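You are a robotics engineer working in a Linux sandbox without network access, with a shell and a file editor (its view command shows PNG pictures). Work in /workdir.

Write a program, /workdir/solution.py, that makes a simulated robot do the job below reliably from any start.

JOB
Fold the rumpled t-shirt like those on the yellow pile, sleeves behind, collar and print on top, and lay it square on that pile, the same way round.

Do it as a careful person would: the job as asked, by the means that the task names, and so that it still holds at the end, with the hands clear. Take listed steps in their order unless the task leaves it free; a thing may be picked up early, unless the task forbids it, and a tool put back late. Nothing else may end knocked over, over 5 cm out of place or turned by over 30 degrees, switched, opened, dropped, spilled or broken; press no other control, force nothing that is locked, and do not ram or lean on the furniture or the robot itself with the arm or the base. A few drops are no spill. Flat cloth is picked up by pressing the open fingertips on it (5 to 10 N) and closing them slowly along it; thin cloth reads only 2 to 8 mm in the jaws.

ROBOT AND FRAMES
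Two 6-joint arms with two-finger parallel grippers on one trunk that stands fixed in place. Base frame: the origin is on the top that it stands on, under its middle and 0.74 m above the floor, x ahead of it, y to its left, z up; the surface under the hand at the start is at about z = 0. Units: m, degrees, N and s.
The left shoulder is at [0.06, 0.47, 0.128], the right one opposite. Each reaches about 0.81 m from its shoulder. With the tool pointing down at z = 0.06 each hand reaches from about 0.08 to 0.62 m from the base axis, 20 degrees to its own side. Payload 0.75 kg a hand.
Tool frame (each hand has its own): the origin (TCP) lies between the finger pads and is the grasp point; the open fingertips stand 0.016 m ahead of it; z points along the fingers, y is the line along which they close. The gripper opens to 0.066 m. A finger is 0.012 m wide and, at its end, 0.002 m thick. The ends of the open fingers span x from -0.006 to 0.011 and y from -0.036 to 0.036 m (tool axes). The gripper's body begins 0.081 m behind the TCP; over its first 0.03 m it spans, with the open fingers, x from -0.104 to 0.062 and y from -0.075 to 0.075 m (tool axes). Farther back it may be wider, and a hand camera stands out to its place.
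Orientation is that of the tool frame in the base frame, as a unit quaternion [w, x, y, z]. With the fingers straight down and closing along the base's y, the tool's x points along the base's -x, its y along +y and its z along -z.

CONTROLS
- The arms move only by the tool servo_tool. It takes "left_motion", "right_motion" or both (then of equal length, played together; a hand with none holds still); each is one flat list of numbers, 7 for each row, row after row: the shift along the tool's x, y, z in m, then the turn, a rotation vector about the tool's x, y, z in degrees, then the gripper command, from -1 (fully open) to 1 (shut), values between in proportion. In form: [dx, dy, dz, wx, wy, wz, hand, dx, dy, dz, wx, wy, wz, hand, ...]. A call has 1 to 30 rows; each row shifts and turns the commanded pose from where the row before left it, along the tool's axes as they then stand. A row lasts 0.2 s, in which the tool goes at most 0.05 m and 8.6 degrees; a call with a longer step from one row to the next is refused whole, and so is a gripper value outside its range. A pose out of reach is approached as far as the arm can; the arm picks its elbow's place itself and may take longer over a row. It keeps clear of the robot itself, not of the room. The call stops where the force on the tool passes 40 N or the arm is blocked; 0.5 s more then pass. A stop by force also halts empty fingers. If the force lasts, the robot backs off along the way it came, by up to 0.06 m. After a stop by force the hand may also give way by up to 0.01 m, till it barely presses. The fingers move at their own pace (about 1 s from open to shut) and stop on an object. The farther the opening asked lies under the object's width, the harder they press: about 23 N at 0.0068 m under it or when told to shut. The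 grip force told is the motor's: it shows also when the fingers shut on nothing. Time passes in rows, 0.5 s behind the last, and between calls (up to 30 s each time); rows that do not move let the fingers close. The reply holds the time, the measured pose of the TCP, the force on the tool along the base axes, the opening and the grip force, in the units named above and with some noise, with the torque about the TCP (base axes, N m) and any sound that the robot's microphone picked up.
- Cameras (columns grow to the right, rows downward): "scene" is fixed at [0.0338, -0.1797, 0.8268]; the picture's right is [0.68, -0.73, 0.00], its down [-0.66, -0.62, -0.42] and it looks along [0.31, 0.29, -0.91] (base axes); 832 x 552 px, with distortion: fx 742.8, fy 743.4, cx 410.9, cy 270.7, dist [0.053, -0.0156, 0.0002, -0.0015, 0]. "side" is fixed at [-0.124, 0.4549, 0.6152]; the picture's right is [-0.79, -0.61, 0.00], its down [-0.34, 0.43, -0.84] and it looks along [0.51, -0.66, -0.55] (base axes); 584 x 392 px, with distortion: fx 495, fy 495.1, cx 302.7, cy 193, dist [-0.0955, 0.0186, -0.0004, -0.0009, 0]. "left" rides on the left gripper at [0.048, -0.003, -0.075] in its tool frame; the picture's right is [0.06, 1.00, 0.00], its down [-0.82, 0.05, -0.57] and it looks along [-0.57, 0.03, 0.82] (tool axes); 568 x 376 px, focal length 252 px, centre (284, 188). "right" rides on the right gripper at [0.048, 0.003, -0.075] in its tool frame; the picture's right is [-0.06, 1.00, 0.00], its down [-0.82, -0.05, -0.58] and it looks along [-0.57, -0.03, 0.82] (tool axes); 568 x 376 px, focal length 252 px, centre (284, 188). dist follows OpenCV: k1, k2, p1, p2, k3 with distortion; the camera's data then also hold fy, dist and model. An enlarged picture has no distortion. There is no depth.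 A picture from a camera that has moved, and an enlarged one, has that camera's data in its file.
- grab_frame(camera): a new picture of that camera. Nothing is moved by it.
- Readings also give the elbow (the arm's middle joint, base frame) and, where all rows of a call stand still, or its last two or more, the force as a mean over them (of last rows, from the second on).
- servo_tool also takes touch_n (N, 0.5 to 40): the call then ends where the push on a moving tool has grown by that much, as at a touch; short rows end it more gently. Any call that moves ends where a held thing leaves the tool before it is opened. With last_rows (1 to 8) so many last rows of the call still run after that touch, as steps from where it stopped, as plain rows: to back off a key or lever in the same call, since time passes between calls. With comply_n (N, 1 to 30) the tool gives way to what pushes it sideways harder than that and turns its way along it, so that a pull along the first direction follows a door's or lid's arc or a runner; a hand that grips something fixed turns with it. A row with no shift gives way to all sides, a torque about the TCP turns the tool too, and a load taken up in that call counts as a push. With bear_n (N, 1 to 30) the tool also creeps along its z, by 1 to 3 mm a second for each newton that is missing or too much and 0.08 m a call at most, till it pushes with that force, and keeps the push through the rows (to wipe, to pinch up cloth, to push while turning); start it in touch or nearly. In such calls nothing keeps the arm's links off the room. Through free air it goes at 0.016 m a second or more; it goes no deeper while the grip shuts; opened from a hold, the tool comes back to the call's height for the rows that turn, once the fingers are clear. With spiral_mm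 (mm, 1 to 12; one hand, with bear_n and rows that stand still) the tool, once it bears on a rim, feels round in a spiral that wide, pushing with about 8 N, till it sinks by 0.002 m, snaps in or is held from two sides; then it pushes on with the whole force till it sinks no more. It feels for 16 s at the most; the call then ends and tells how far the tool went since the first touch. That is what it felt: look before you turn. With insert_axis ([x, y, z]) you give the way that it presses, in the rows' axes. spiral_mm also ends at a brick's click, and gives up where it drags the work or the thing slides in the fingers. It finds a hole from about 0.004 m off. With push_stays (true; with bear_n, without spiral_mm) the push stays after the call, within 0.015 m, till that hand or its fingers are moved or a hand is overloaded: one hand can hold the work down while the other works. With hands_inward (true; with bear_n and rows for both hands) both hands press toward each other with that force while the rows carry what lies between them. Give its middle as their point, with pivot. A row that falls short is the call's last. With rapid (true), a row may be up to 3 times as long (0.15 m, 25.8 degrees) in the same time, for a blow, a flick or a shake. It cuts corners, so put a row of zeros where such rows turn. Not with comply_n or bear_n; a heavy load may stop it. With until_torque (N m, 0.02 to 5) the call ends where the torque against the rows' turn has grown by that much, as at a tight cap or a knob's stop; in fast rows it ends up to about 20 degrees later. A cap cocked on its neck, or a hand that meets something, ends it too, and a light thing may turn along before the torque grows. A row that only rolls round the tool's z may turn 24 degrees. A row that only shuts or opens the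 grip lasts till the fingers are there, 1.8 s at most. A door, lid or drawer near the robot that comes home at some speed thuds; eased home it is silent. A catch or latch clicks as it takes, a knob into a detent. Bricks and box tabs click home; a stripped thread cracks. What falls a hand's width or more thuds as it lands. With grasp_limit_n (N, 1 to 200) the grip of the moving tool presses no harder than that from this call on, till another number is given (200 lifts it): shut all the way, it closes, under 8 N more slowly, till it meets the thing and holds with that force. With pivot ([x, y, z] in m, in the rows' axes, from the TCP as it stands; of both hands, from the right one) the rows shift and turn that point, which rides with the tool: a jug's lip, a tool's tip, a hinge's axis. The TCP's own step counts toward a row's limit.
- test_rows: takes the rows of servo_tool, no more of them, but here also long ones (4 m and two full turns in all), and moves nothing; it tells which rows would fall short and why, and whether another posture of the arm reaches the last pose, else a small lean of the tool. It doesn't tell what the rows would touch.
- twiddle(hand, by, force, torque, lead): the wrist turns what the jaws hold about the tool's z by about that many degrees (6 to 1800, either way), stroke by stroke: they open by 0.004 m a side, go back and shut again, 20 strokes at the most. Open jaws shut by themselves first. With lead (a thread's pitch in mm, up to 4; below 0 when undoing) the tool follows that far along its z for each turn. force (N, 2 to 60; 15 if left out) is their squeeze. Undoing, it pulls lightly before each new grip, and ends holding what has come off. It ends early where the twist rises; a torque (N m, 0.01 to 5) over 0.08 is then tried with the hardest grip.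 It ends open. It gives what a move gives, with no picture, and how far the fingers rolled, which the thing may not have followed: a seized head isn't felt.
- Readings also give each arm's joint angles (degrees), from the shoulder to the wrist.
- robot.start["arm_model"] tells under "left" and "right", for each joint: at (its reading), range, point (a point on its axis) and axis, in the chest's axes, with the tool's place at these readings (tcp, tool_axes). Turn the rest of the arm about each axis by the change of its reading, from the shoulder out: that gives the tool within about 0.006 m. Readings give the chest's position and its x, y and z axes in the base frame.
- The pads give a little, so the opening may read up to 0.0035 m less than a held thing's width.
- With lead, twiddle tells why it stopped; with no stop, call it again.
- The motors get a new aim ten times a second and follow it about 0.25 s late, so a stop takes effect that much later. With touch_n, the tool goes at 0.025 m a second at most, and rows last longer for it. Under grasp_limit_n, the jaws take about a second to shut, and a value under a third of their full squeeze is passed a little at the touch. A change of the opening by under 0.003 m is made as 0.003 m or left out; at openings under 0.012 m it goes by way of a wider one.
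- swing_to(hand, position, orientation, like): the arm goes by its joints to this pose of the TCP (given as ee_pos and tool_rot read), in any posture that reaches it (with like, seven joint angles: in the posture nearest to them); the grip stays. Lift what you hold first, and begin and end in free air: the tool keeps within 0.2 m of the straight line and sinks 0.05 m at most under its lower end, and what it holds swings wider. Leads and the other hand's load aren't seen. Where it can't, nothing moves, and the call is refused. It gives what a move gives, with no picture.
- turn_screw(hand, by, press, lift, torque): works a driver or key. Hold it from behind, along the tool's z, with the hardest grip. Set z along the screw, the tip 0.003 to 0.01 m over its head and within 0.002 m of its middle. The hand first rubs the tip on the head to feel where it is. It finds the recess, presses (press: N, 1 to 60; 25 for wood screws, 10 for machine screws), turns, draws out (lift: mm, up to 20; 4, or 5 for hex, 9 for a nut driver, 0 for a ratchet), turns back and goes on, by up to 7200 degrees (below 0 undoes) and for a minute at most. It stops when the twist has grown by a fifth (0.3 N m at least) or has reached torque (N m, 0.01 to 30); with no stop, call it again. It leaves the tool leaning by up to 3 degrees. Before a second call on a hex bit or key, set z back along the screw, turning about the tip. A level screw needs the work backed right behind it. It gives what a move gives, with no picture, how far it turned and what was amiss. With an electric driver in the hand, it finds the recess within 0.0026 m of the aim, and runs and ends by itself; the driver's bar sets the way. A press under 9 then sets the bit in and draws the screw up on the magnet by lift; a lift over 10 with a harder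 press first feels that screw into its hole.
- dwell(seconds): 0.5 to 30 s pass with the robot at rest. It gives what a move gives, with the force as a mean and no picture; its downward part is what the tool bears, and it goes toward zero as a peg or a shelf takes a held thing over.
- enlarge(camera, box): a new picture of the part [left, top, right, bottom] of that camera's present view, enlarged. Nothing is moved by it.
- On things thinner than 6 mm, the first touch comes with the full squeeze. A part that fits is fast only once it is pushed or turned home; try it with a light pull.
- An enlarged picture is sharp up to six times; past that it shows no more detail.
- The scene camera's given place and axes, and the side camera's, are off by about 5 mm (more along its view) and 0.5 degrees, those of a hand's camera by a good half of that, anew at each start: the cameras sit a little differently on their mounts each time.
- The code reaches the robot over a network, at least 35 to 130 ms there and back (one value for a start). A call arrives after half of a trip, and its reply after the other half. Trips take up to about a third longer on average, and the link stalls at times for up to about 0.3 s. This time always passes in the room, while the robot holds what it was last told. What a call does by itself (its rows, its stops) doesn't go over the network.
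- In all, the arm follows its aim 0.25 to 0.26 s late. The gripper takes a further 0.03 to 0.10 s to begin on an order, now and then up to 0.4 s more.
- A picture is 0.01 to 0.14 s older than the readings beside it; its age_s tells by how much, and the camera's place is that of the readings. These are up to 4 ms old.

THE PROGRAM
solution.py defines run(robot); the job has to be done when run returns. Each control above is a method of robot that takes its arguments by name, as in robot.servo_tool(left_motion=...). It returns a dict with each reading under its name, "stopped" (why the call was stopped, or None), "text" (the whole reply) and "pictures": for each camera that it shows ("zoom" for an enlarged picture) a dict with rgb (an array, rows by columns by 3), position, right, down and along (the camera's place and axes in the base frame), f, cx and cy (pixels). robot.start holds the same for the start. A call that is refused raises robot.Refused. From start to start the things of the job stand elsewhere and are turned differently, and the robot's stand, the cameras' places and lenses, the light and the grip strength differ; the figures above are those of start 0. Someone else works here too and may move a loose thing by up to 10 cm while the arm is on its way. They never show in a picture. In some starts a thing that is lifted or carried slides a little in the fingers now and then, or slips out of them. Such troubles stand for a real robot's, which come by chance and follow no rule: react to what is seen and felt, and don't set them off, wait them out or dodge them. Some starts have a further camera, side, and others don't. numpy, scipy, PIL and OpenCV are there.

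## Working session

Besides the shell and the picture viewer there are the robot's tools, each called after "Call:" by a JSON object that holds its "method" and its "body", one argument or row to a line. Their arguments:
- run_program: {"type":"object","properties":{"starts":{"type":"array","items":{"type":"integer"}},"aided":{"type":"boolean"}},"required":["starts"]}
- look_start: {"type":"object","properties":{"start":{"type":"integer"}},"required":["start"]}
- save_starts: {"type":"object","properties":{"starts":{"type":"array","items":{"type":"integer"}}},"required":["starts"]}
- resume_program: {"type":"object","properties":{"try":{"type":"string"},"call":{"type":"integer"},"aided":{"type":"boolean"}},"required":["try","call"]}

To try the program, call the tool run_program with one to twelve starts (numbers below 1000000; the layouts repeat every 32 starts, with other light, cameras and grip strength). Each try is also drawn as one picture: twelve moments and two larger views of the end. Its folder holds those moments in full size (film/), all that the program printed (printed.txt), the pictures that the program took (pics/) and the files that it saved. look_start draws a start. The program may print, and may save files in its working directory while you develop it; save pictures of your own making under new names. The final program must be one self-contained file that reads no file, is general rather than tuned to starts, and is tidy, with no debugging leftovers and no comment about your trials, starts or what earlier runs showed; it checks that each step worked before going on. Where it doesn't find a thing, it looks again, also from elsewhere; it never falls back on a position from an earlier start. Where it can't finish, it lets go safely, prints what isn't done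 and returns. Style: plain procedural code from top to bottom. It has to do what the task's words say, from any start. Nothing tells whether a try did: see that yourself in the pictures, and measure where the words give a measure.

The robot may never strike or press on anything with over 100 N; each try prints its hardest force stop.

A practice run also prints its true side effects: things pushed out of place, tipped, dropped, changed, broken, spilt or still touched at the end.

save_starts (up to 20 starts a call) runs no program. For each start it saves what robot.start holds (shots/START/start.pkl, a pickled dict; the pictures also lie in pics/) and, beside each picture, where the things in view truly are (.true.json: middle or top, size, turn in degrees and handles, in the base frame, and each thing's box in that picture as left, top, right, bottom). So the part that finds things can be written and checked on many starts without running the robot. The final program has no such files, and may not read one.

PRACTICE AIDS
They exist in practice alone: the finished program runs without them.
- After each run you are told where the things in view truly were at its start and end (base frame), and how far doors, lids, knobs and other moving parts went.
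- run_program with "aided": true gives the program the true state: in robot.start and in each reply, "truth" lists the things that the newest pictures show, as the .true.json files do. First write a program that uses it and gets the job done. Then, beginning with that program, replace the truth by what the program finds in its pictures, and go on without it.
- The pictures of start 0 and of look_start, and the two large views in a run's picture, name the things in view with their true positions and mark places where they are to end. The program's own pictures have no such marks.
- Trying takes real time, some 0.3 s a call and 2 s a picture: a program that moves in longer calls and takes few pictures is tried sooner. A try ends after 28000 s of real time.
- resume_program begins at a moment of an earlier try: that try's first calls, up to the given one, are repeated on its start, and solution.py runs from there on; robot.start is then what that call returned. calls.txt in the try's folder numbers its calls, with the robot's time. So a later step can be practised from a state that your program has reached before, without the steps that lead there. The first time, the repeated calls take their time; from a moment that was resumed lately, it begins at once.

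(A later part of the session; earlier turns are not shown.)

Call:
{"method": "run_program", "body": {
  "starts": [353,354,355,356,357,358,359,360,361,362]
}}

```text
start 353: the program ran to its end; ended at 257 s after 161 calls; force stops 0; side effects: none; picture: runs/093_start353/film.png
truly, at the start (base frame, m): yellow t-shirt middle [0.313, 0.096, 0.023], its own corners (two of the hem, then the upper outer ends) [[0.404, 0.09, 0.002], [0.353, 0.166, 0.015], [0.285, 0.197, 0.011], [0.318, -0.011, 0.001]], the middle of its top edge [0.22, 0.159, 0.015], 24% lying open; folded yellow t-shirt middle [0.303, -0.315, 0.051], turned -90.0 degrees; folded yellow t-shirt middle [0.303, -0.321, 0.03], turned -89.0 degrees; folded yellow t-shirt middle [0.308, -0.316, 0.01], turned -91.0 degrees; folded white t-shirt middle [0.323, 0.507, 0.071], turned -91.0 degrees; folded white t-shirt middle [0.324, 0.504, 0.05], turned -90.0 degrees; folded white t-shirt middle [0.322, 0.499, 0.03], turned -89.0 degrees; folded white t-shirt middle [0.328, 0.505, 0.01], turned -91.0 degrees
truly, at the end (base frame, m): yellow t-shirt middle [0.286, -0.318, 0.076], its own corners (two of the hem, then the upper outer ends) [[0.353, -0.269, 0.067], [0.348, -0.361, 0.071], [0.335, -0.3, 0.087], [0.323, -0.342, 0.072]], the middle of its top edge [0.393, -0.311, 0.063], 29% lying open; folded white t-shirt middle [0.323, 0.507, 0.071], turned -91.0 degrees; folded white t-shirt middle [0.324, 0.504, 0.05], turned -90.0 degrees; folded yellow t-shirt middle [0.303, -0.315, 0.051], turned -90.0 degrees; folded white t-shirt middle [0.322, 0.499, 0.03], turned -89.0 degrees; folded yellow t-shirt middle [0.303, -0.321, 0.03], turned -89.0 degrees; folded white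 t-shirt middle [0.328, 0.505, 0.01], turned -91.0 degrees; folded yellow t-shirt middle [0.308, -0.316, 0.01], turned -91.0 degrees; caddy cross wall middle [0.455, -0.713, 0.037], turned 0.0 degrees; marker plate middle [0.335, -0.74, 0.008], turned -90.0 degrees; caddy cross wall middle [0.455, -0.751, 0.037], turned 0.0 degrees; cross wall holder middle [0.455, -0.77, 0.008], turned -90.0 degrees
The folded shirt lies on the yellow pile.

start 354: the program ran to its end; ended at 273 s after 154 calls; force stops 0; side effects: none; picture: runs/093_start354/film.png
truly, at the start (base frame, m): yellow t-shirt middle [0.337, 0.16, 0.023], its own corners (two of the hem, then the upper outer ends) [[0.423, 0.192, 0.002], [0.345, 0.24, 0.015], [0.27, 0.24, 0.011], [0.386, 0.064, 0.001]], the middle of its top edge [0.226, 0.179, 0.015], 24% lying open; caddy cross wall middle [0.455, -0.663, 0.037], turned 0.0 degrees; folded yellow t-shirt middle [0.303, -0.265, 0.051], turned -90.0 degrees; folded yellow t-shirt middle [0.303, -0.271, 0.03], turned -89.0 degrees; caddy cross wall middle [0.455, -0.701, 0.037], turned 0.0 degrees; folded yellow t-shirt middle [0.308, -0.266, 0.01], turned -91.0 degrees; marker plate middle [0.335, -0.69, 0.008], turned -90.0 degrees; cross wall holder middle [0.455, -0.72, 0.008], turned -90.0 degrees; folded white t-shirt middle [0.323, 0.557, 0.071], turned -91.0 degrees; pink memo block middle [0.245, -0.73, 0.039], turned -90.0 degrees; folded white t-shirt middle [0.324, 0.554, 0.05], turned -90.0 degrees; folded white t-shirt middle [0.322, 0.549, 0.03], turned -89.0 degrees; folded white t-shirt middle [0.328, 0.555, 0.01], turned -91.0 degrees
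truly, at the end (base frame, m): yellow t-shirt middle [0.291, -0.267, 0.074], its own corners (two of the hem, then the upper outer ends) [[0.375, -0.211, 0.07], [0.377, -0.329, 0.071], [0.333, -0.285, 0.07], [0.313, -0.243, 0.07]], the middle of its top edge [0.388, -0.275, 0.063], 27% lying open; folded white t-shirt middle [0.323, 0.557, 0.071], turned -91.0 degrees; folded white t-shirt middle [0.324, 0.554, 0.05], turned -90.0 degrees; folded yellow t-shirt middle [0.303, -0.265, 0.051], turned -90.0 degrees; folded white t-shirt middle [0.322, 0.549, 0.03], turned -89.0 degrees; folded yellow t-shirt middle [0.303, -0.271, 0.03], turned -89.0 degrees; folded white t-shirt middle [0.328, 0.555, 0.01], turned -91.0 degrees; folded yellow t-shirt middle [0.308, -0.266, 0.01], turned -91.0 degrees; caddy cross wall middle [0.455, -0.663, 0.037], turned 0.0 degrees; marker plate middle [0.335, -0.69, 0.008], turned -90.0 degrees; caddy cross wall middle [0.455, -0.701, 0.037], turned 0.0 degrees; pink memo block middle [0.245, -0.73, 0.039], turned -90.0 degrees; cross wall holder middle [0.455, -0.72, 0.008], turned -90.0 degrees
The folded shirt lies on the yellow pile.

start 355: the program ran to its end; ended at 270 s after 166 calls; force stops 0; side effects: none; picture: runs/093_start355/film.png
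truly, at the start (base frame, m): yellow t-shirt middle [0.351, 0.094, 0.023], its own corners (two of the hem, then the upper outer ends) [[0.442, 0.082, 0.002], [0.396, 0.161, 0.015], [0.329, 0.196, 0.011], [0.35, -0.013, 0.001]], the middle of its top edge [0.262, 0.162, 0.015], 24% lying open; folded white t-shirt middle [0.323, 0.507, 0.071], turned -91.0 degrees; folded white t-shirt middle [0.323, 0.504, 0.05], turned -90.0 degrees; folded yellow t-shirt middle [0.303, -0.315, 0.051], turned -90.0 degrees; folded white t-shirt middle [0.322, 0.499, 0.03], turned -89.0 degrees; folded yellow t-shirt middle [0.303, -0.321, 0.03], turned -89.0 degrees; folded yellow t-shirt middle [0.308, -0.315, 0.01], turned -91.0 degrees; folded white t-shirt middle [0.327, 0.506, 0.01], turned -91.0 degrees
truly, at the end (base frame, m): yellow t-shirt middle [0.28, -0.311, 0.074], its own corners (two of the hem, then the upper outer ends) [[0.333, -0.234, 0.066], [0.352, -0.389, 0.073], [0.336, -0.302, 0.062], [0.318, -0.297, 0.065]], the middle of its top edge [0.38, -0.3, 0.067], 31% lying open; folded white t-shirt middle [0.323, 0.507, 0.071], turned -91.0 degrees; folded white t-shirt middle [0.323, 0.504, 0.05], turned -90.0 degrees; folded yellow t-shirt middle [0.303, -0.315, 0.051], turned -90.0 degrees; folded white t-shirt middle [0.322, 0.499, 0.03], turned -89.0 degrees; folded yellow t-shirt middle [0.303, -0.321, 0.03], turned -89.0 degrees; folded white t-shirt middle [0.327, 0.506, 0.01], turned -91.0 degrees; folded yellow t-shirt middle [0.308, -0.315, 0.01], turned -91.0 degrees; caddy cross wall middle [0.455, -0.713, 0.037], turned 0.0 degrees; marker plate middle [0.335, -0.74, 0.008], turned -90.0 degrees; caddy cross wall middle [0.455, -0.751, 0.037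], turned 0.0 degrees; cross wall holder middle [0.455, -0.77, 0.008], turned -90.0 degrees
The folded shirt lies on the yellow pile.

start 356: the program ran to its end; ended at 301 s after 172 calls; force stops 0; side effects: none; picture: runs/093_start356/film.png
truly, at the start (base frame, m): yellow t-shirt middle [0.261, 0.073, 0.023], its own corners (two of the hem, then the upper outer ends) [[0.343, 0.111, 0.002], [0.262, 0.153, 0.015], [0.187, 0.146, 0.011], [0.317, -0.019, 0.001]], the middle of its top edge [0.149, 0.082, 0.015], 24% lying open; folded yellow t-shirt middle [0.303, -0.315, 0.051], turned -90.0 degrees; folded yellow t-shirt middle [0.303, -0.321, 0.03], turned -89.0 degrees; folded yellow t-shirt middle [0.308, -0.316, 0.01], turned -91.0 degrees; folded white t-shirt middle [0.323, 0.507, 0.071], turned -91.0 degrees; folded white t-shirt middle [0.324, 0.504, 0.05], turned -90.0 degrees; folded white t-shirt middle [0.322, 0.499, 0.03], turned -89.0 degrees; folded white t-shirt middle [0.328, 0.505, 0.01], turned -91.0 degrees
truly, at the end (base frame, m): yellow t-shirt middle [0.29, -0.321, 0.076], its own corners (two of the hem, then the upper outer ends) [[0.365, -0.295, 0.076], [0.356, -0.357, 0.069], [0.314, -0.315, 0.086], [0.305, -0.333, 0.075]], the middle of its top edge [0.395, -0.305, 0.063], 27% lying open; folded white t-shirt middle [0.323, 0.507, 0.071], turned -91.0 degrees; folded white t-shirt middle [0.324, 0.504, 0.05], turned -90.0 degrees; folded yellow t-shirt middle [0.303, -0.315, 0.051], turned -90.0 degrees; folded white t-shirt middle [0.322, 0.499, 0.03], turned -89.0 degrees; folded yellow t-shirt middle [0.303, -0.321, 0.03], turned -89.0 degrees; folded white t-shirt middle [0.328, 0.505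, 0.01], turned -91.0 degrees; folded yellow t-shirt middle [0.308, -0.316, 0.01], turned -91.0 degrees; caddy cross wall middle [0.455, -0.713, 0.037], turned 0.0 degrees; marker plate middle [0.335, -0.74, 0.008], turned -90.0 degrees; caddy cross wall middle [0.455, -0.751, 0.037], turned 0.0 degrees; cross wall holder middle [0.455, -0.77, 0.008], turned -90.0 degrees
The folded shirt lies on the yellow pile.

start 357: the program ran to its end; ended at 274 s after 162 calls; force stops 0; side effects: none; picture: runs/093_start357/film.png
truly, at the start (base frame, m): yellow t-shirt middle [0.276, 0.049, 0.023], its own corners (two of the hem, then the upper outer ends) [[0.365, 0.069, 0.002], [0.294, 0.127, 0.015], [0.22, 0.136, 0.011], [0.312, -0.053, 0.001]], the middle of its top edge [0.169, 0.081, 0.015], 24% lying open; folded white t-shirt middle [0.323, 0.507, 0.071], turned -91.0 degrees; folded white t-shirt middle [0.323, 0.504, 0.05], turned -90.0 degrees; folded white t-shirt middle [0.322, 0.499, 0.03], turned -89.0 degrees; folded yellow t-shirt middle [0.303, -0.315, 0.051], turned -90.0 degrees; folded white t-shirt middle [0.327, 0.506, 0.01], turned -91.0 degrees; folded yellow t-shirt middle [0.303, -0.321, 0.03], turned -89.0 degrees; folded yellow t-shirt middle [0.308, -0.315, 0.01], turned -91.0 degrees
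truly, at the end (base frame, m): yellow t-shirt middle [0.292, -0.317, 0.076], its own corners (two of the hem, then the upper outer ends) [[0.364, -0.277, 0.066], [0.365, -0.356, 0.069], [0.321, -0.326, 0.074], [0.322, -0.3, 0.068]], the middle of its top edge [0.403, -0.331, 0.062], 27% lying open; folded white t-shirt middle [0.323, 0.507, 0.071], turned -91.0 degrees; folded white t-shirt middle [0.323, 0.504, 0.05], turned -90.0 degrees; folded yellow t-shirt middle [0.303, -0.315, 0.051], turned -90.0 degrees; folded white t-shirt middle [0.322, 0.499, 0.03], turned -89.0 degrees; folded yellow t-shirt middle [0.303, -0.321, 0.03], turned -89.0 degrees; folded white t-shirt middle [0.327, 0.506, 0.01], turned -91.0 degrees; folded yellow t-shirt middle [0.308, -0.315, 0.01], turned -91.0 degrees; caddy cross wall middle [0.455, -0.713, 0.037], turned 0.0 degrees; marker plate middle [0.335, -0.74, 0.008], turned -90.0 degrees; caddy cross wall middle [0.455, -0.751, 0.037], turned 0.0 degrees; pink memo block middle [0.245, -0.78, 0.039], turned -90.0 degrees; cross wall holder middle [0.455, -0.77, 0.008], turned -90.0 degrees
The folded shirt lies on the yellow pile.

start 358: the program ran to its end; ended at 327 s after 193 calls; force stops 0; side effects: none; picture: runs/093_start358/film.png
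truly, at the start (base frame, m): yellow t-shirt middle [0.313, 0.099, 0.023], its own corners (two of the hem, then the upper outer ends) [[0.398, 0.133, 0.002], [0.319, 0.18, 0.015], [0.244, 0.177, 0.011], [0.364, 0.005, 0.001]], the middle of its top edge [0.202, 0.115, 0.015], 24% lying open; folded white t-shirt middle [0.323, 0.457, 0.071], turned -91.0 degrees; folded white t-shirt middle [0.323, 0.454, 0.05], turned -90.0 degrees; folded white t-shirt middle [0.322, 0.449, 0.03], turned -89.0 degrees; folded white t-shirt middle [0.327, 0.456, 0.01], turned -91.0 degrees; folded yellow t-shirt middle [0.303, -0.365, 0.051], turned -90.0 degrees; folded yellow t-shirt middle [0.303, -0.371, 0.03], turned -89.0 degrees; folded yellow t-shirt middle [0.308, -0.365, 0.01], turned -91.0 degrees
truly, at the end (base frame, m): yellow t-shirt middle [0.28, -0.365, 0.077], its own corners (two of the hem, then the upper outer ends) [[0.33, -0.31, 0.068], [0.325, -0.409, 0.069], [0.321, -0.347, 0.065], [0.291, -0.366, 0.073]], the middle of its top edge [0.397, -0.359, 0.063], 30% lying open; folded white t-shirt middle [0.323, 0.457, 0.071], turned -91.0 degrees; folded yellow t-shirt middle [0.302, -0.364, 0.051], turned -90.0 degrees; folded white t-shirt middle [0.323, 0.454, 0.05], turned -90.0 degrees; folded yellow t-shirt middle [0.302, -0.371, 0.03], turned -89.0 degrees; folded white t-shirt middle [0.322, 0.449, 0.03], turned -89.0 degrees; folded yellow t-shirt middle [0.308, -0.365, 0.01], turned -91.0 degrees; folded white t-shirt middle [0.327, 0.456, 0.01], turned -91.0 degrees; caddy cross wall middle [0.455, -0.763, 0.037], turned 0.0 degrees; marker plate middle [0.335, -0.79, 0.008], turned -90.0 degrees
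The folded shirt lies on the yellow pile.

start 359: the program ran to its end; ended at 257 s after 154 calls; force stops 0; side effects: none; picture: runs/093_start359/film.png
truly, at the start (base frame, m): yellow t-shirt middle [0.313, 0.035, 0.023], its own corners (two of the hem, then the upper outer ends) [[0.403, 0.046, 0.002], [0.339, 0.111, 0.015], [0.266, 0.128, 0.011], [0.338, -0.07, 0.001]], the middle of its top edge [0.21, 0.079, 0.015], 24% lying open; folded yellow t-shirt middle [0.253, -0.315, 0.051], turned -90.0 degrees; folded yellow t-shirt middle [0.253, -0.321, 0.03], turned -89.0 degrees; folded yellow t-shirt middle [0.258, -0.316, 0.01], turned -91.0 degrees; caddy cross wall middle [0.405, -0.713, 0.037], turned 0.0 degrees; caddy cross wall middle [0.405, -0.751, 0.037], turned 0.0 degrees; folded white t-shirt middle [0.273, 0.507, 0.071], turned -91.0 degrees; marker plate middle [0.285, -0.74, 0.008], turned -90.0 degrees; folded white t-shirt middle [0.274, 0.504, 0.05], turned -90.0 degrees; cross wall holder middle [0.405, -0.77, 0.008], turned -90.0 degrees; folded white t-shirt middle [0.272, 0.499, 0.03], turned -89.0 degrees; folded white t-shirt middle [0.278, 0.505, 0.01], turned -91.0 degrees
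truly, at the end (base frame, m): yellow t-shirt middle [0.234, -0.31, 0.076], its own corners (two of the hem, then the upper outer ends) [[0.275, -0.28, 0.071], [0.281, -0.341, 0.068], [0.262, -0.323, 0.07], [0.274, -0.303, 0.065]], the middle of its top edge [0.346, -0.328, 0.063], 30% lying open; folded white t-shirt middle [0.273, 0.507, 0.071], turned -91.0 degrees; folded white t-shirt middle [0.274, 0.504, 0.05], turned -90.0 degrees; folded white t-shirt middle [0.272, 0.499, 0.03], turned -89.0 degrees; folded yellow t-shirt middle [0.253, -0.315, 0.051], turned -90.0 degrees; folded yellow t-shirt middle [0.253, -0.321, 0.03], turned -89.0 degrees; folded white t-shirt middle [0.278, 0.505, 0.01], turned -91.0 degrees; folded yellow t-shirt middle [0.258, -0.316, 0.01], turned -91.0 degrees; caddy cross wall middle [0.405, -0.713, 0.037], turned 0.0 degrees; caddy cross wall middle [0.405, -0.751, 0.037], turned 0.0 degrees; marker plate middle [0.285, -0.74, 0.008], turned -90.0 degrees; cross wall holder middle [0.405, -0.77, 0.008], turned -90.0 degrees
The folded shirt lies on the yellow pile.

start 360: the program ran to its end; ended at 259 s after 159 calls; force stops 0; side effects: none; picture: runs/093_start360/film.png
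truly, at the start (base frame, m): yellow t-shirt middle [0.334, 0.12, 0.023], its own corners (two of the hem, then the upper outer ends) [[0.42, 0.151, 0.002], [0.343, 0.2, 0.015], [0.268, 0.201, 0.011], [0.382, 0.024, 0.001]], the middle of its top edge [0.224, 0.14, 0.015], 24% lying open; folded white t-shirt middle [0.323, 0.507, 0.071], turned -91.0 degrees; folded white t-shirt middle [0.324, 0.504, 0.05], turned -90.0 degrees; folded white t-shirt middle [0.322, 0.499, 0.03], turned -89.0 degrees; folded yellow t-shirt middle [0.303, -0.315, 0.051], turned -90.0 degrees; folded white t-shirt middle [0.328, 0.505, 0.01], turned -91.0 degrees; folded yellow t-shirt middle [0.303, -0.321, 0.03], turned -89.0 degrees; folded yellow t-shirt middle [0.308, -0.316, 0.01], turned -91.0 degrees
truly, at the end (base frame, m): yellow t-shirt middle [0.279, -0.319, 0.076], its own corners (two of the hem, then the upper outer ends) [[0.352, -0.301, 0.069], [0.352, -0.389, 0.07], [0.327, -0.334, 0.071], [0.303, -0.3, 0.079]], the middle of its top edge [0.379, -0.337, 0.063], 27% lying open; folded white t-shirt middle [0.323, 0.507, 0.071], turned -91.0 degrees; folded white t-shirt middle [0.324, 0.504, 0.05], turned -90.0 degrees; folded yellow t-shirt middle [0.302, -0.315, 0.051], turned -90.0 degrees; folded white t-shirt middle [0.322, 0.499, 0.03], turned -89.0 degrees; folded yellow t-shirt middle [0.302, -0.321, 0.03], turned -89.0 degrees; folded white t-shirt middle [0.328, 0.505, 0.01], turned -91.0 degrees; folded yellow t-shirt middle [0.308, -0.316, 0.01], turned -91.0 degrees; caddy cross wall middle [0.455, -0.713, 0.037], turned 0.0 degrees; marker plate middle [0.335, -0.74, 0.008], turned -90.0 degrees; caddy cross wall middle [0.455, -0.751, 0.037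], turned 0.0 degrees; pink memo block middle [0.245, -0.78, 0.039], turned -90.0 degrees; cross wall holder middle [0.455, -0.77, 0.008], turned -90.0 degrees
The folded shirt lies on the yellow pile.

start 361: the program ran to its end; ended at 297 s after 183 calls; force stops 0; side effects: none; picture: runs/093_start361/film.png
truly, at the start (base frame, m): yellow t-shirt middle [0.292, 0.055, 0.023], its own corners (two of the hem, then the upper outer ends) [[0.383, 0.062, 0.002], [0.322, 0.13, 0.015], [0.25, 0.151, 0.011], [0.312, -0.05, 0.001]], the middle of its top edge [0.191, 0.104, 0.015], 24% lying open; folded yellow t-shirt middle [0.303, -0.365, 0.051], turned -90.0 degrees; folded yellow t-shirt middle [0.303, -0.371, 0.03], turned -89.0 degrees; folded yellow t-shirt middle [0.308, -0.366, 0.01], turned -91.0 degrees; folded white t-shirt middle [0.323, 0.457, 0.071], turned -91.0 degrees; folded white t-shirt middle [0.324, 0.454, 0.05], turned -90.0 degrees; folded white t-shirt middle [0.322, 0.449, 0.03], turned -89.0 degrees; folded white t-shirt middle [0.328, 0.455, 0.01], turned -91.0 degrees
truly, at the end (base frame, m): yellow t-shirt middle [0.27, -0.35, 0.075], its own corners (two of the hem, then the upper outer ends) [[0.332, -0.264, 0.054], [0.34, -0.409, 0.069], [0.317, -0.336, 0.068], [0.292, -0.356, 0.073]], the middle of its top edge [0.373, -0.348, 0.063], 30% lying open; folded white t-shirt middle [0.323, 0.457, 0.071], turned -91.0 degrees; folded yellow t-shirt middle [0.303, -0.365, 0.051], turned -90.0 degrees; folded white t-shirt middle [0.324, 0.454, 0.05], turned -90.0 degrees; folded yellow t-shirt middle [0.303, -0.371, 0.03], turned -89.0 degrees; folded white t-shirt middle [0.322, 0.449, 0.03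], turned -89.0 degrees; folded yellow t-shirt middle [0.308, -0.366, 0.01], turned -91.0 degrees; folded white t-shirt middle [0.328, 0.455, 0.01], turned -91.0 degrees; caddy cross wall middle [0.455, -0.763, 0.037], turned 0.0 degrees; marker plate middle [0.335, -0.79, 0.008], turned -90.0 degrees
The folded shirt lies on the yellow pile.

start 362: the program ran to its end; ended at 325 s after 205 calls; force stops 0; side effects: none; picture: runs/093_start362/film.png
truly, at the start (base frame, m): yellow t-shirt middle [0.257, 0.069, 0.023], its own corners (two of the hem, then the upper outer ends) [[0.346, 0.086, 0.002], [0.278, 0.147, 0.015], [0.204, 0.159, 0.011], [0.288, -0.034, 0.001]], the middle of its top edge [0.151, 0.107, 0.015], 24% lying open; folded yellow t-shirt middle [0.303, -0.365, 0.051], turned -90.0 degrees; folded white t-shirt middle [0.323, 0.457, 0.071], turned -91.0 degrees; folded yellow t-shirt middle [0.303, -0.371, 0.03], turned -89.0 degrees; folded white t-shirt middle [0.324, 0.454, 0.05], turned -90.0 degrees; folded white t-shirt middle [0.322, 0.449, 0.03], turned -89.0 degrees; folded yellow t-shirt middle [0.308, -0.366, 0.01], turned -91.0 degrees; folded white t-shirt middle [0.328, 0.455, 0.01], turned -91.0 degrees
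truly, at the end (base frame, m): yellow t-shirt middle [0.287, -0.361, 0.078], its own corners (two of the hem, then the upper outer ends) [[0.35, -0.331, 0.071], [0.351, -0.414, 0.066], [0.331, -0.366, 0.082], [0.333, -0.341, 0.081]], the middle of its top edge [0.388, -0.365, 0.063], 27% lying open; folded white t-shirt middle [0.323, 0.457, 0.071], turned -91.0 degrees; folded white t-shirt middle [0.324, 0.454, 0.05], turned -90.0 degrees; folded yellow t-shirt middle [0.303, -0.365, 0.051], turned -90.0 degrees; folded white t-shirt middle [0.322, 0.449, 0.03], turned -89.0 degrees; folded yellow t-shirt middle [0.303, -0.371, 0.03], turned -89.0 degrees; folded white t-shirt middle [0.328, 0.455, 0.01], turned -91.0 degrees; folded yellow t-shirt middle [0.308, -0.366, 0.01], turned -91.0 degrees; caddy cross wall middle [0.455, -0.763, 0.037], turned 0.0 degrees; marker plate middle [0.335, -0.79, 0.008], turned -90.0 degrees
Spreading the shirt again: the shirt does not lie flat.
The folded shirt lies on the yellow pile.
```

```bash
cd /workdir && cmp solution.py sol_v15.py && echo same && python3 meas.py 093
```

```text
same
353 pile [96. 92. 90. 84.] beyond far/near/left/right [ 6. 12.  0.  4.] size diff [18.  4.] max out 18 turn 1
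354 pile [98. 94. 90. 88.] beyond far/near/left/right [4. 0. 0. 0.] size diff [4. 0.] max out 14 turn -2
355 pile [94. 94. 90. 84.] beyond far/near/left/right [ 2. 16. 26.  8.] size diff [18. 34.] max out 26 turn 8
356 pile [98. 94. 86. 86.] beyond far/near/left/right [10.  4. -6.  0.] size diff [14. -6.] max out 13 turn 0
357 pile [98. 92. 88. 88.] beyond far/near/left/right [10.  0.  6. 12.] size diff [10. 18.] max out 17 turn -4
358 pile [98. 94. 84. 88.] beyond far/near/left/right [ 6. 14. 12.  4.] size diff [20. 16.] max out 18 turn 3
359 pile [98. 94. 88. 84.] beyond far/near/left/right [ 8. 10. 10. 14.] size diff [18. 24.] max out 17 turn -5
360 pile [94. 92. 88. 86.] beyond far/near/left/right [-4.  8. -4. 16.] size diff [ 4. 12.] max out 20 turn -5
361 pile [96. 94. 88. 86.] beyond far/near/left/right [-10.  30.  26.  -4.] size diff [20. 22.] max out 36 turn 3
362 pile [96. 92. 88. 84.] beyond far/near/left/right [ 0.  8. -2.  6.] size diff [8. 4.] max out 13 turn 1
```

View /workdir/v/a.png

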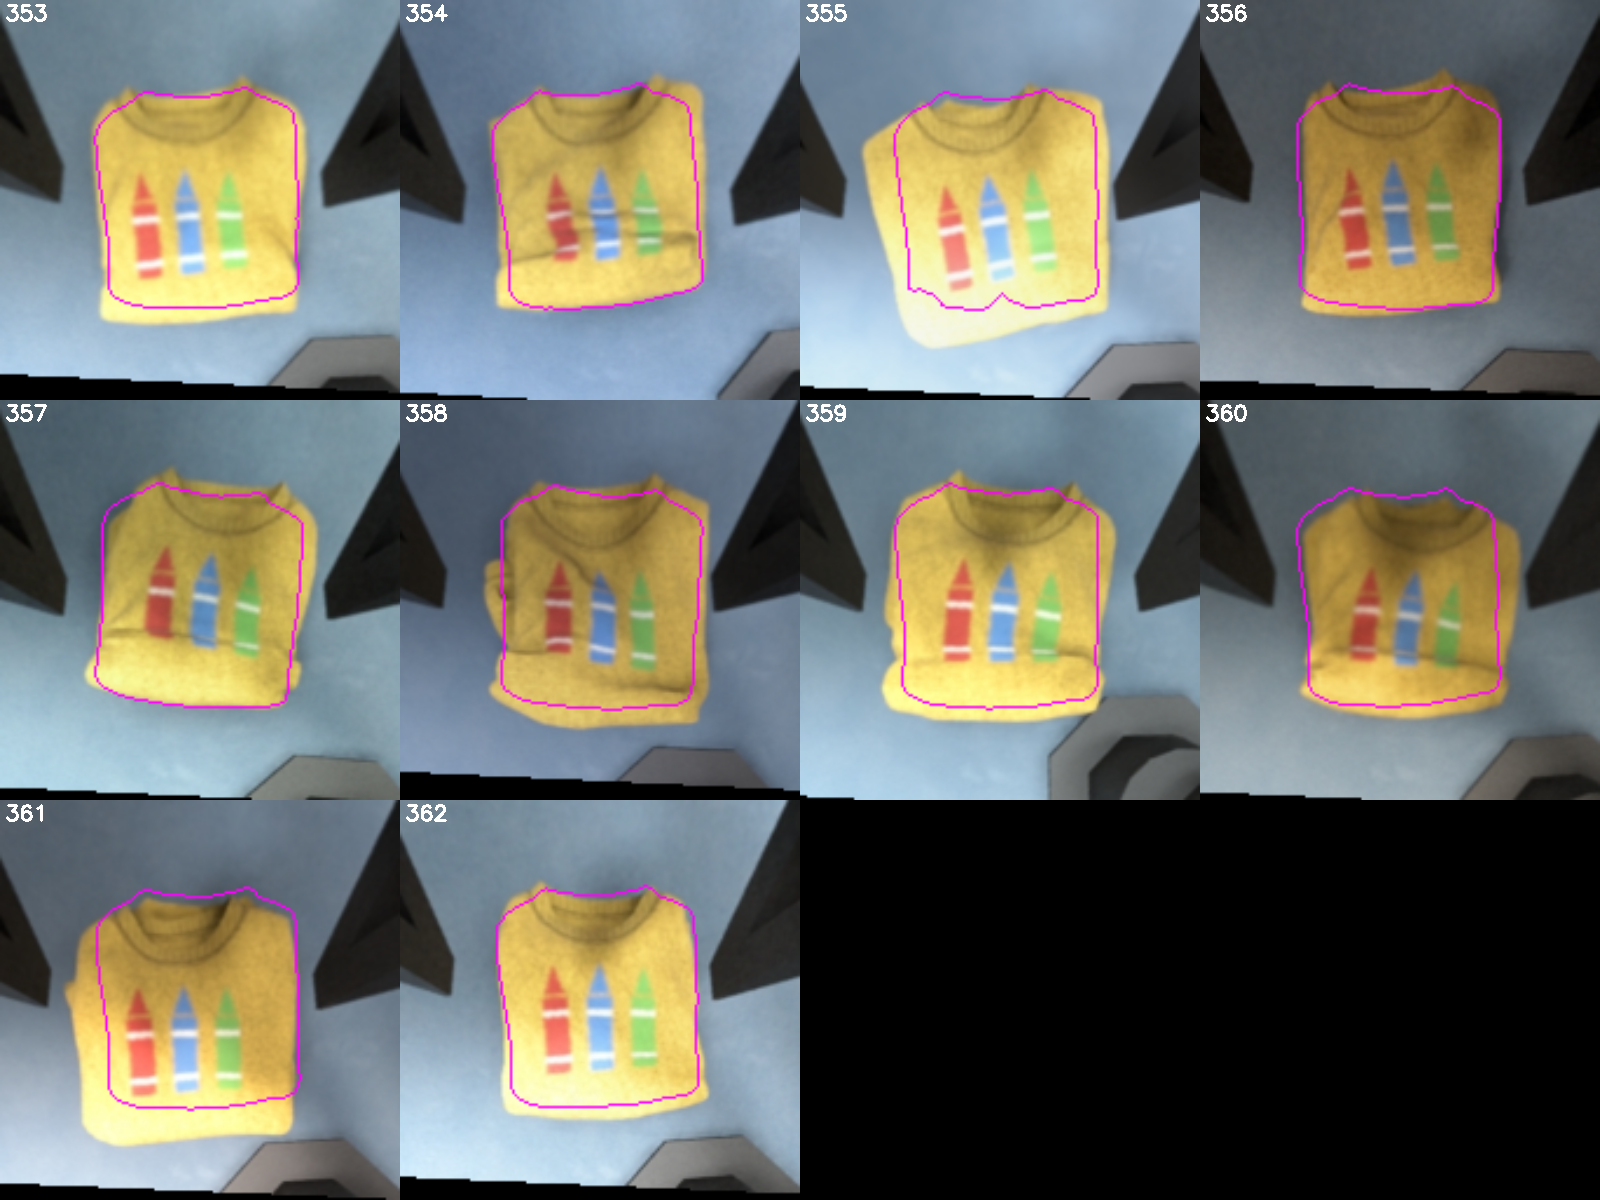

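```bash
cd /workdir && python3 endv.py 093; ls -d */ | head -30; ls -d runs/093* tries/093* 2>/dev/null | head -20; cat meas.py | head -30
```

```text
__pycache__/
pics/
runs/
shots/
src/
src_v1/
src_v10/
src_v11/
src_v12_bad/
src_v13/
src_v14/
src_v15/
src_v2/
src_v3/
src_v4/
src_v5/
src_v6/
src_v7/
src_v8/
src_v9/
start0/
v/
runs/093_start353
runs/093_start354
runs/093_start355
runs/093_start356
runs/093_start357
runs/093_start358
runs/093_start359
runs/093_start360
runs/093_start361
runs/093_start362
import sys,glob,json,cv2,numpy as np
sys.path.insert(0,'/workdir')
from solution import *
r=sys.argv[1]; tiles=[]
def load(f):
    c=json.load(open(f[:-4]+'.json')); c['rgb']=cv2.imread(f)[...,::-1].copy(); return c
def mask(c,z,mid):
    pts=grid(mid[0]-.17,mid[0]+.17,mid[1]-.17,mid[1]+.17,z); col,ins=top_view(c,pts)
    m=cloth_in(col)&ins&(col[...,1]>60); m=cv2.morphologyEx(m.astype(np.uint8),cv2.MORPH_OPEN,disc(0.004))>0
    return pts,col,patches(m)[0]
for d in sorted(glob.glob(f'runs/{r}_start*')):
    fs=sorted(glob.glob(d+'/pics/*_right.png')); last=load(fs[-1])
    same=[c for c in map(load,fs[:-1]) if np.linalg.norm(np.array(c['position'])-last['position'])<0.012]
    if not same: print(d,'no ref'); continue
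    ref=same[-1]; p=np.array(last['position']); mid=p[:2]+[0.02,0]
    pts,_,m0=mask(ref,0.052,mid); mid=pts[m0].mean(0)[:2]; pts,c0,m0=mask(ref,0.052,mid); _,c1,m1=mask(last,0.072,mid)
    a,b=pts[m0][:,:2]-mid,pts[m1][:,:2]-mid
    e=lambda q:np.array([q[:,0].max(),-q[:,0].min(),q[:,1].max(),-q[:,1].min()])
    out=ndimage.distance_transform_edt(~m0)[m1].max()*2
    print(d[-3:],'pile',(1000*e(a)).round(),'beyond far/near/left/right',(1000*(e(b)-e(a))).round(),'size diff',(1000*(np.ptp(b,axis=0)-np.ptp(a,axis=0))).round(),'max out',round(out),'turn',round(rectangle(b@np.eye(2,3))['heading']-rectangle(a@np.eye(2,3))['heading']))
    im=c1.copy(); im[m0^ndimage.binary_erosion(m0)]=(255,0,255)
    im=cv2.resize(np.ascontiguousarray(im.astype(np.uint8)[::-1,::-1,::-1]),(400,400)); cv2.putText(im,d[-3:],(5,20),0,0.7,(255,255,255),2); tiles.append(im)
while len(tiles)%4: tiles.append(tiles[0]*0)
cv2.imwrite('v/a.png',np.vstack([np.hstack(tiles[i:i+4]) for i in range(0,len(tiles),4)]))
```

View /workdir/v/a.png

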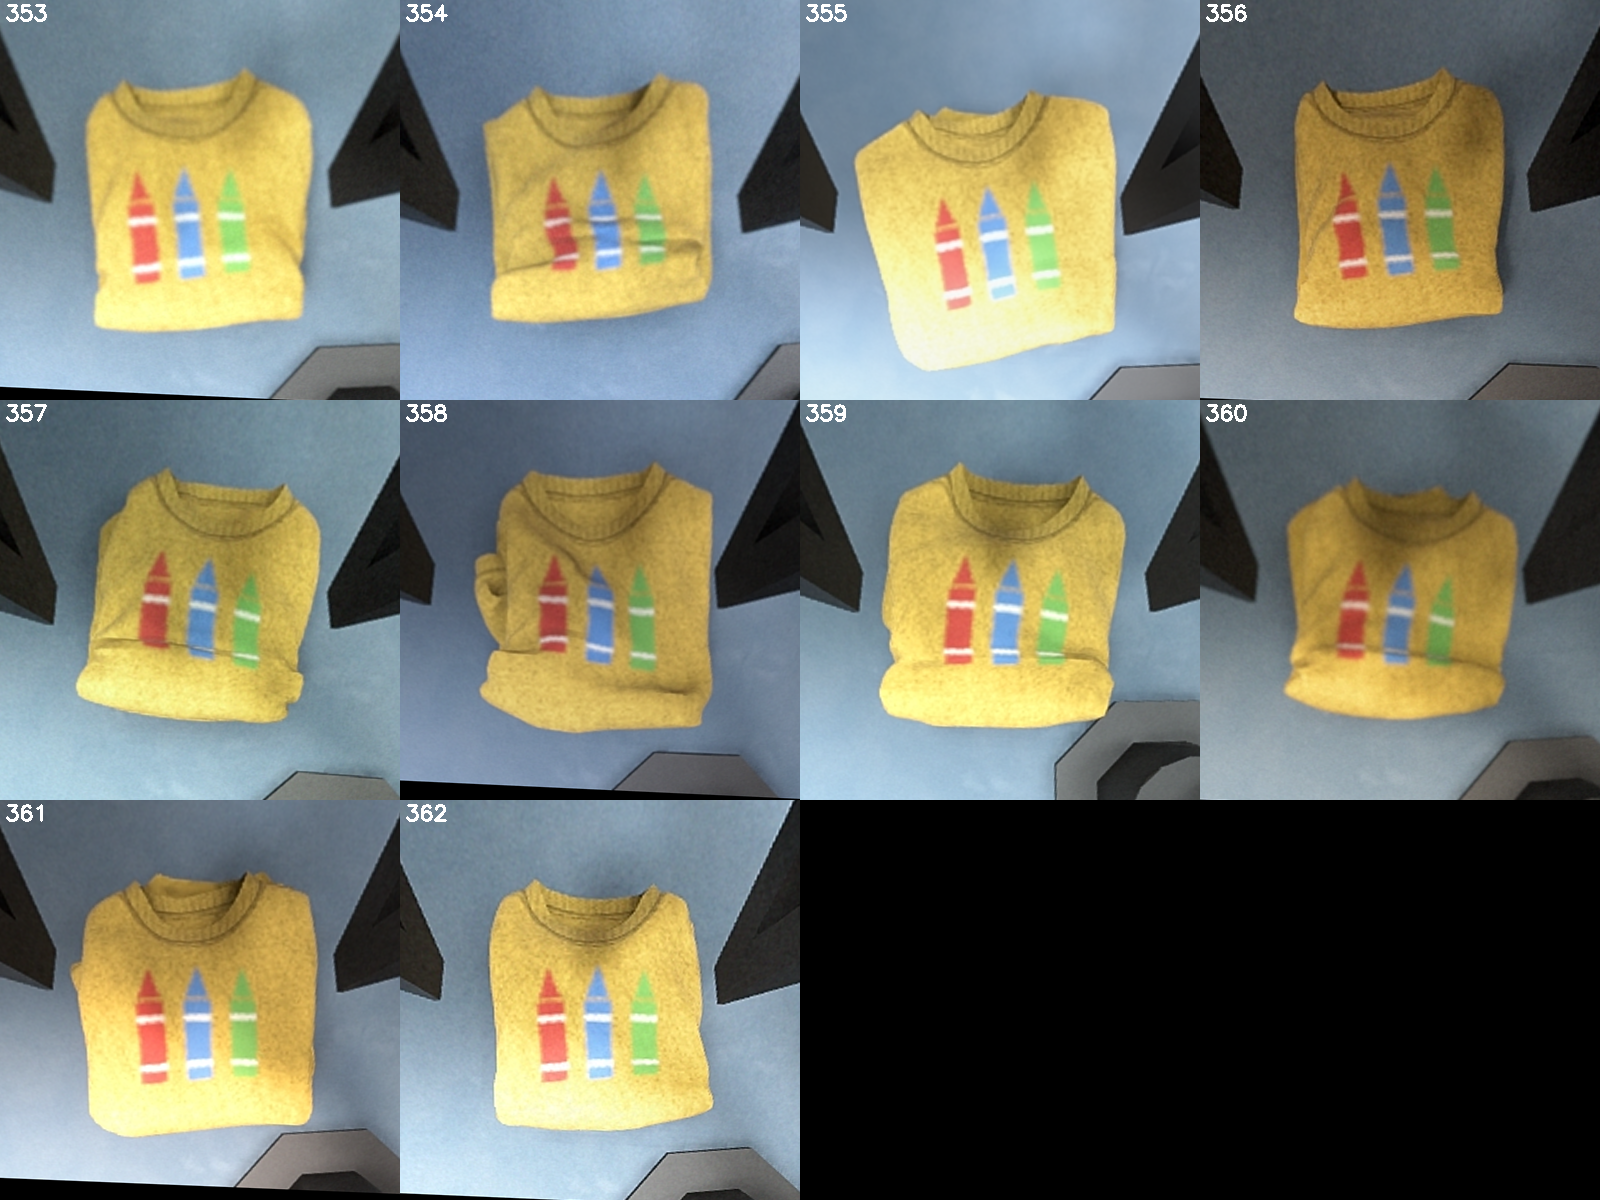

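```bash
cd /workdir && for s in 355 361; do echo == $s; cat runs/093_start$s/printed.txt | tail -20; ls runs/093_start$s; tail -25 runs/093_start$s/calls.txt | cut -c1-160; done; wc -l solution.py; grep -n "^def " solution.py
```

```text
== 355
The folded shirt lies on the yellow pile.
calls.txt
film
film.png
pics
printed.txt
solution.py
142 228.0 s servo_tool
143 229.3 s servo_tool
144 230.4 s servo_tool
145 231.6 s servo_tool
146 232.8 s servo_tool
147 233.8 s servo_tool
148 233.8 s grab_frame
149 237.4 s servo_tool
150 241.6 s servo_tool
151 243.3 s servo_tool
152 244.9 s servo_tool
153 246.5 s servo_tool
154 248.1 s servo_tool
155 249.5 s servo_tool
156 250.7 s servo_tool
157 251.9 s servo_tool
158 252.8 s servo_tool
159 259.6 s servo_tool
160 261.5 s servo_tool
161 262.4 s servo_tool
162 266.0 s servo_tool
163 267.5 s servo_tool
164 267.5 s grab_frame
165 268.6 s servo_tool
166 269.7 s servo_tool
== 361
The folded shirt lies on the yellow pile.
calls.txt
film
film.png
pics
printed.txt
solution.py
159 258.8 s servo_tool
160 259.9 s servo_tool
161 261.1 s servo_tool
162 262.3 s servo_tool
163 263.5 s servo_tool
164 264.5 s servo_tool
165 264.5 s grab_frame
166 268.1 s servo_tool
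167 272.1 s servo_tool
168 274.0 s servo_tool
169 275.6 s servo_tool
170 277.2 s servo_tool
171 279.0 s servo_tool
172 280.6 s servo_tool
173 282.4 s servo_tool
174 284.1 s servo_tool
175 285.6 s servo_tool
176 287.5 s servo_tool
177 289.2 s servo_tool
178 290.2 s servo_tool
179 293.9 s servo_tool
180 295.0 s servo_tool
181 295.1 s grab_frame
182 296.1 s servo_tool
183 297.3 s servo_tool
1249 solution.py
58:def unit(degrees):
62:def bearing(vector):
66:def wrap(degrees):
70:def at_height(point, z):
74:def tilt(rotation, lean, toward):
79:def tool(yaw=0.0, lean=0.0, toward=0.0):
85:def arm(hand, point, rotation):
93:def in_reach(hand, point, rotation):
106:def cramped(hand, point, rotation):
112:def straight_wrist(hand, point, rotation):
120:def lean_to_reach(hand, point, rotation):
131:def level_tool(hand, point, yaw, least_lean=0):
148:def position(bot, hand):
152:def orientation(bot, hand):
157:def holds(bot, hand, thickness=0.0002):
161:def goal(point=None, rotation=None, opening=None):
166:def send(bot, rows, **options):
180:def play(bot, rows):
198:def between(start, end, share):
203:def divide(starts, ends, stride):
214:def move(bot, *stations, stride=0.04):
232:def park(bot):
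238:def release(bot, hands, opening=0.03):
246:def carry(bot, *stations, stride=0.04):
254:def put_down(bot, places=None):
268:def arch(bot, ends, end_z):
288:def picture(bot, camera):
293:def project(camera, points):
308:def grid(x0, x1, y0, y1, z):
314:def top_view(camera, points):
323:def hand_view(bot, hand, points):
337:def is_yellow(colours):
343:def is_print(colours):
349:def disc(radius):
354:def cloth_in(colours):
366:def area(mask):
370:def shows_print(view):
374:def patches(mask):
381:def cloth_map(points, colours, known, mask):
385:def scan(bot, level):
400:def look(bot, level=0.005):
425:def behind_pile(pile, eye, points, margin):
436:def find_offset(bot, hand, view, point, expected, spread=0.04, limit=0.032):
461:def outline_of(view):
467:def edge_line(along, across, stations):
477:def farthest(values):
484:def tip(points, direction, depth=0.004):
492:def camera_up(hand, point, rotation):
502:def hover(bot, view, grips, clearance):
527:def ease(bot, station, stride=0.04):
538:def descend(bot, points, z, opening):
551:def press(bot, hands, force=10.0):
565:def shut(bot, hands):
572:def close_on(bot, view, grips, points, opening, thickness, retries):
595:def pinch(bot, view, grips, opening, clearance=0.045, thickness=0.0013, retries=((5, 0.004), (-4, 0.004))):
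615:def rectangle(points):
623:def on_pile(pile, ahead, left, z=0.0):
628:def view_from_above(bot, middle, level, height=0.33):
637:def find_pile(bot, lookouts):
654:def laying_tool(hand, point, heading):
661:def pile_offset(bot, hand, pile, ahead):
682:def measure_pile(bot):
701:def cuff_grip(hand, outline, index, inward):
717:def cuff_ends(view, toward):
731:def stretched(middle, direction, span, z, yaws=(0, 0)):
737:def lifted(bot, z):
741:def lay_sideways(bot):
763:def shake(bot):
771:def work_place(pile):
778:def lay_face_down(bot, direction=None, twist=0):
813:def body_frame(view):
830:def on_shirt(body, up, side):
835:def shirt_coordinates(body, points):
840:def hem_points(view, body, inset, bite):
850:def turn_collar_out(bot):
883:def flat_shirt(bot, slack):
898:def spread(bot):
929:def follow(body, old, new):
948:def side_grips(bot, hand, view, body):
965:def fold_side(bot, hand, grips, body, place):
990:def fold_sides(bot, view, body):
1010:def strip_frame(view, body):
1019:def find_collar(ahead, left):
1029:def lay_hem_on_shoulders(bot, body):
1062:def fold_in_half(bot, view, body):
1081:def hang(bot, heading, steps):
1087:def take_by_the_fold(bot):
1112:def draped(place, load, hanging, skew):
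1130:def track(bot, grips, heading, stride):
1141:def drape(bot, place, load, offsets):
1156:def rehearse(bot, load, collar_left):
1165:def let_go(bot, hands, heading):
1172:def leave_on_pile(bot, place):
1186:def lay_on_pile(bot, collar_left):
1210:def check_pile(bot):
1226:def run(robot):
```

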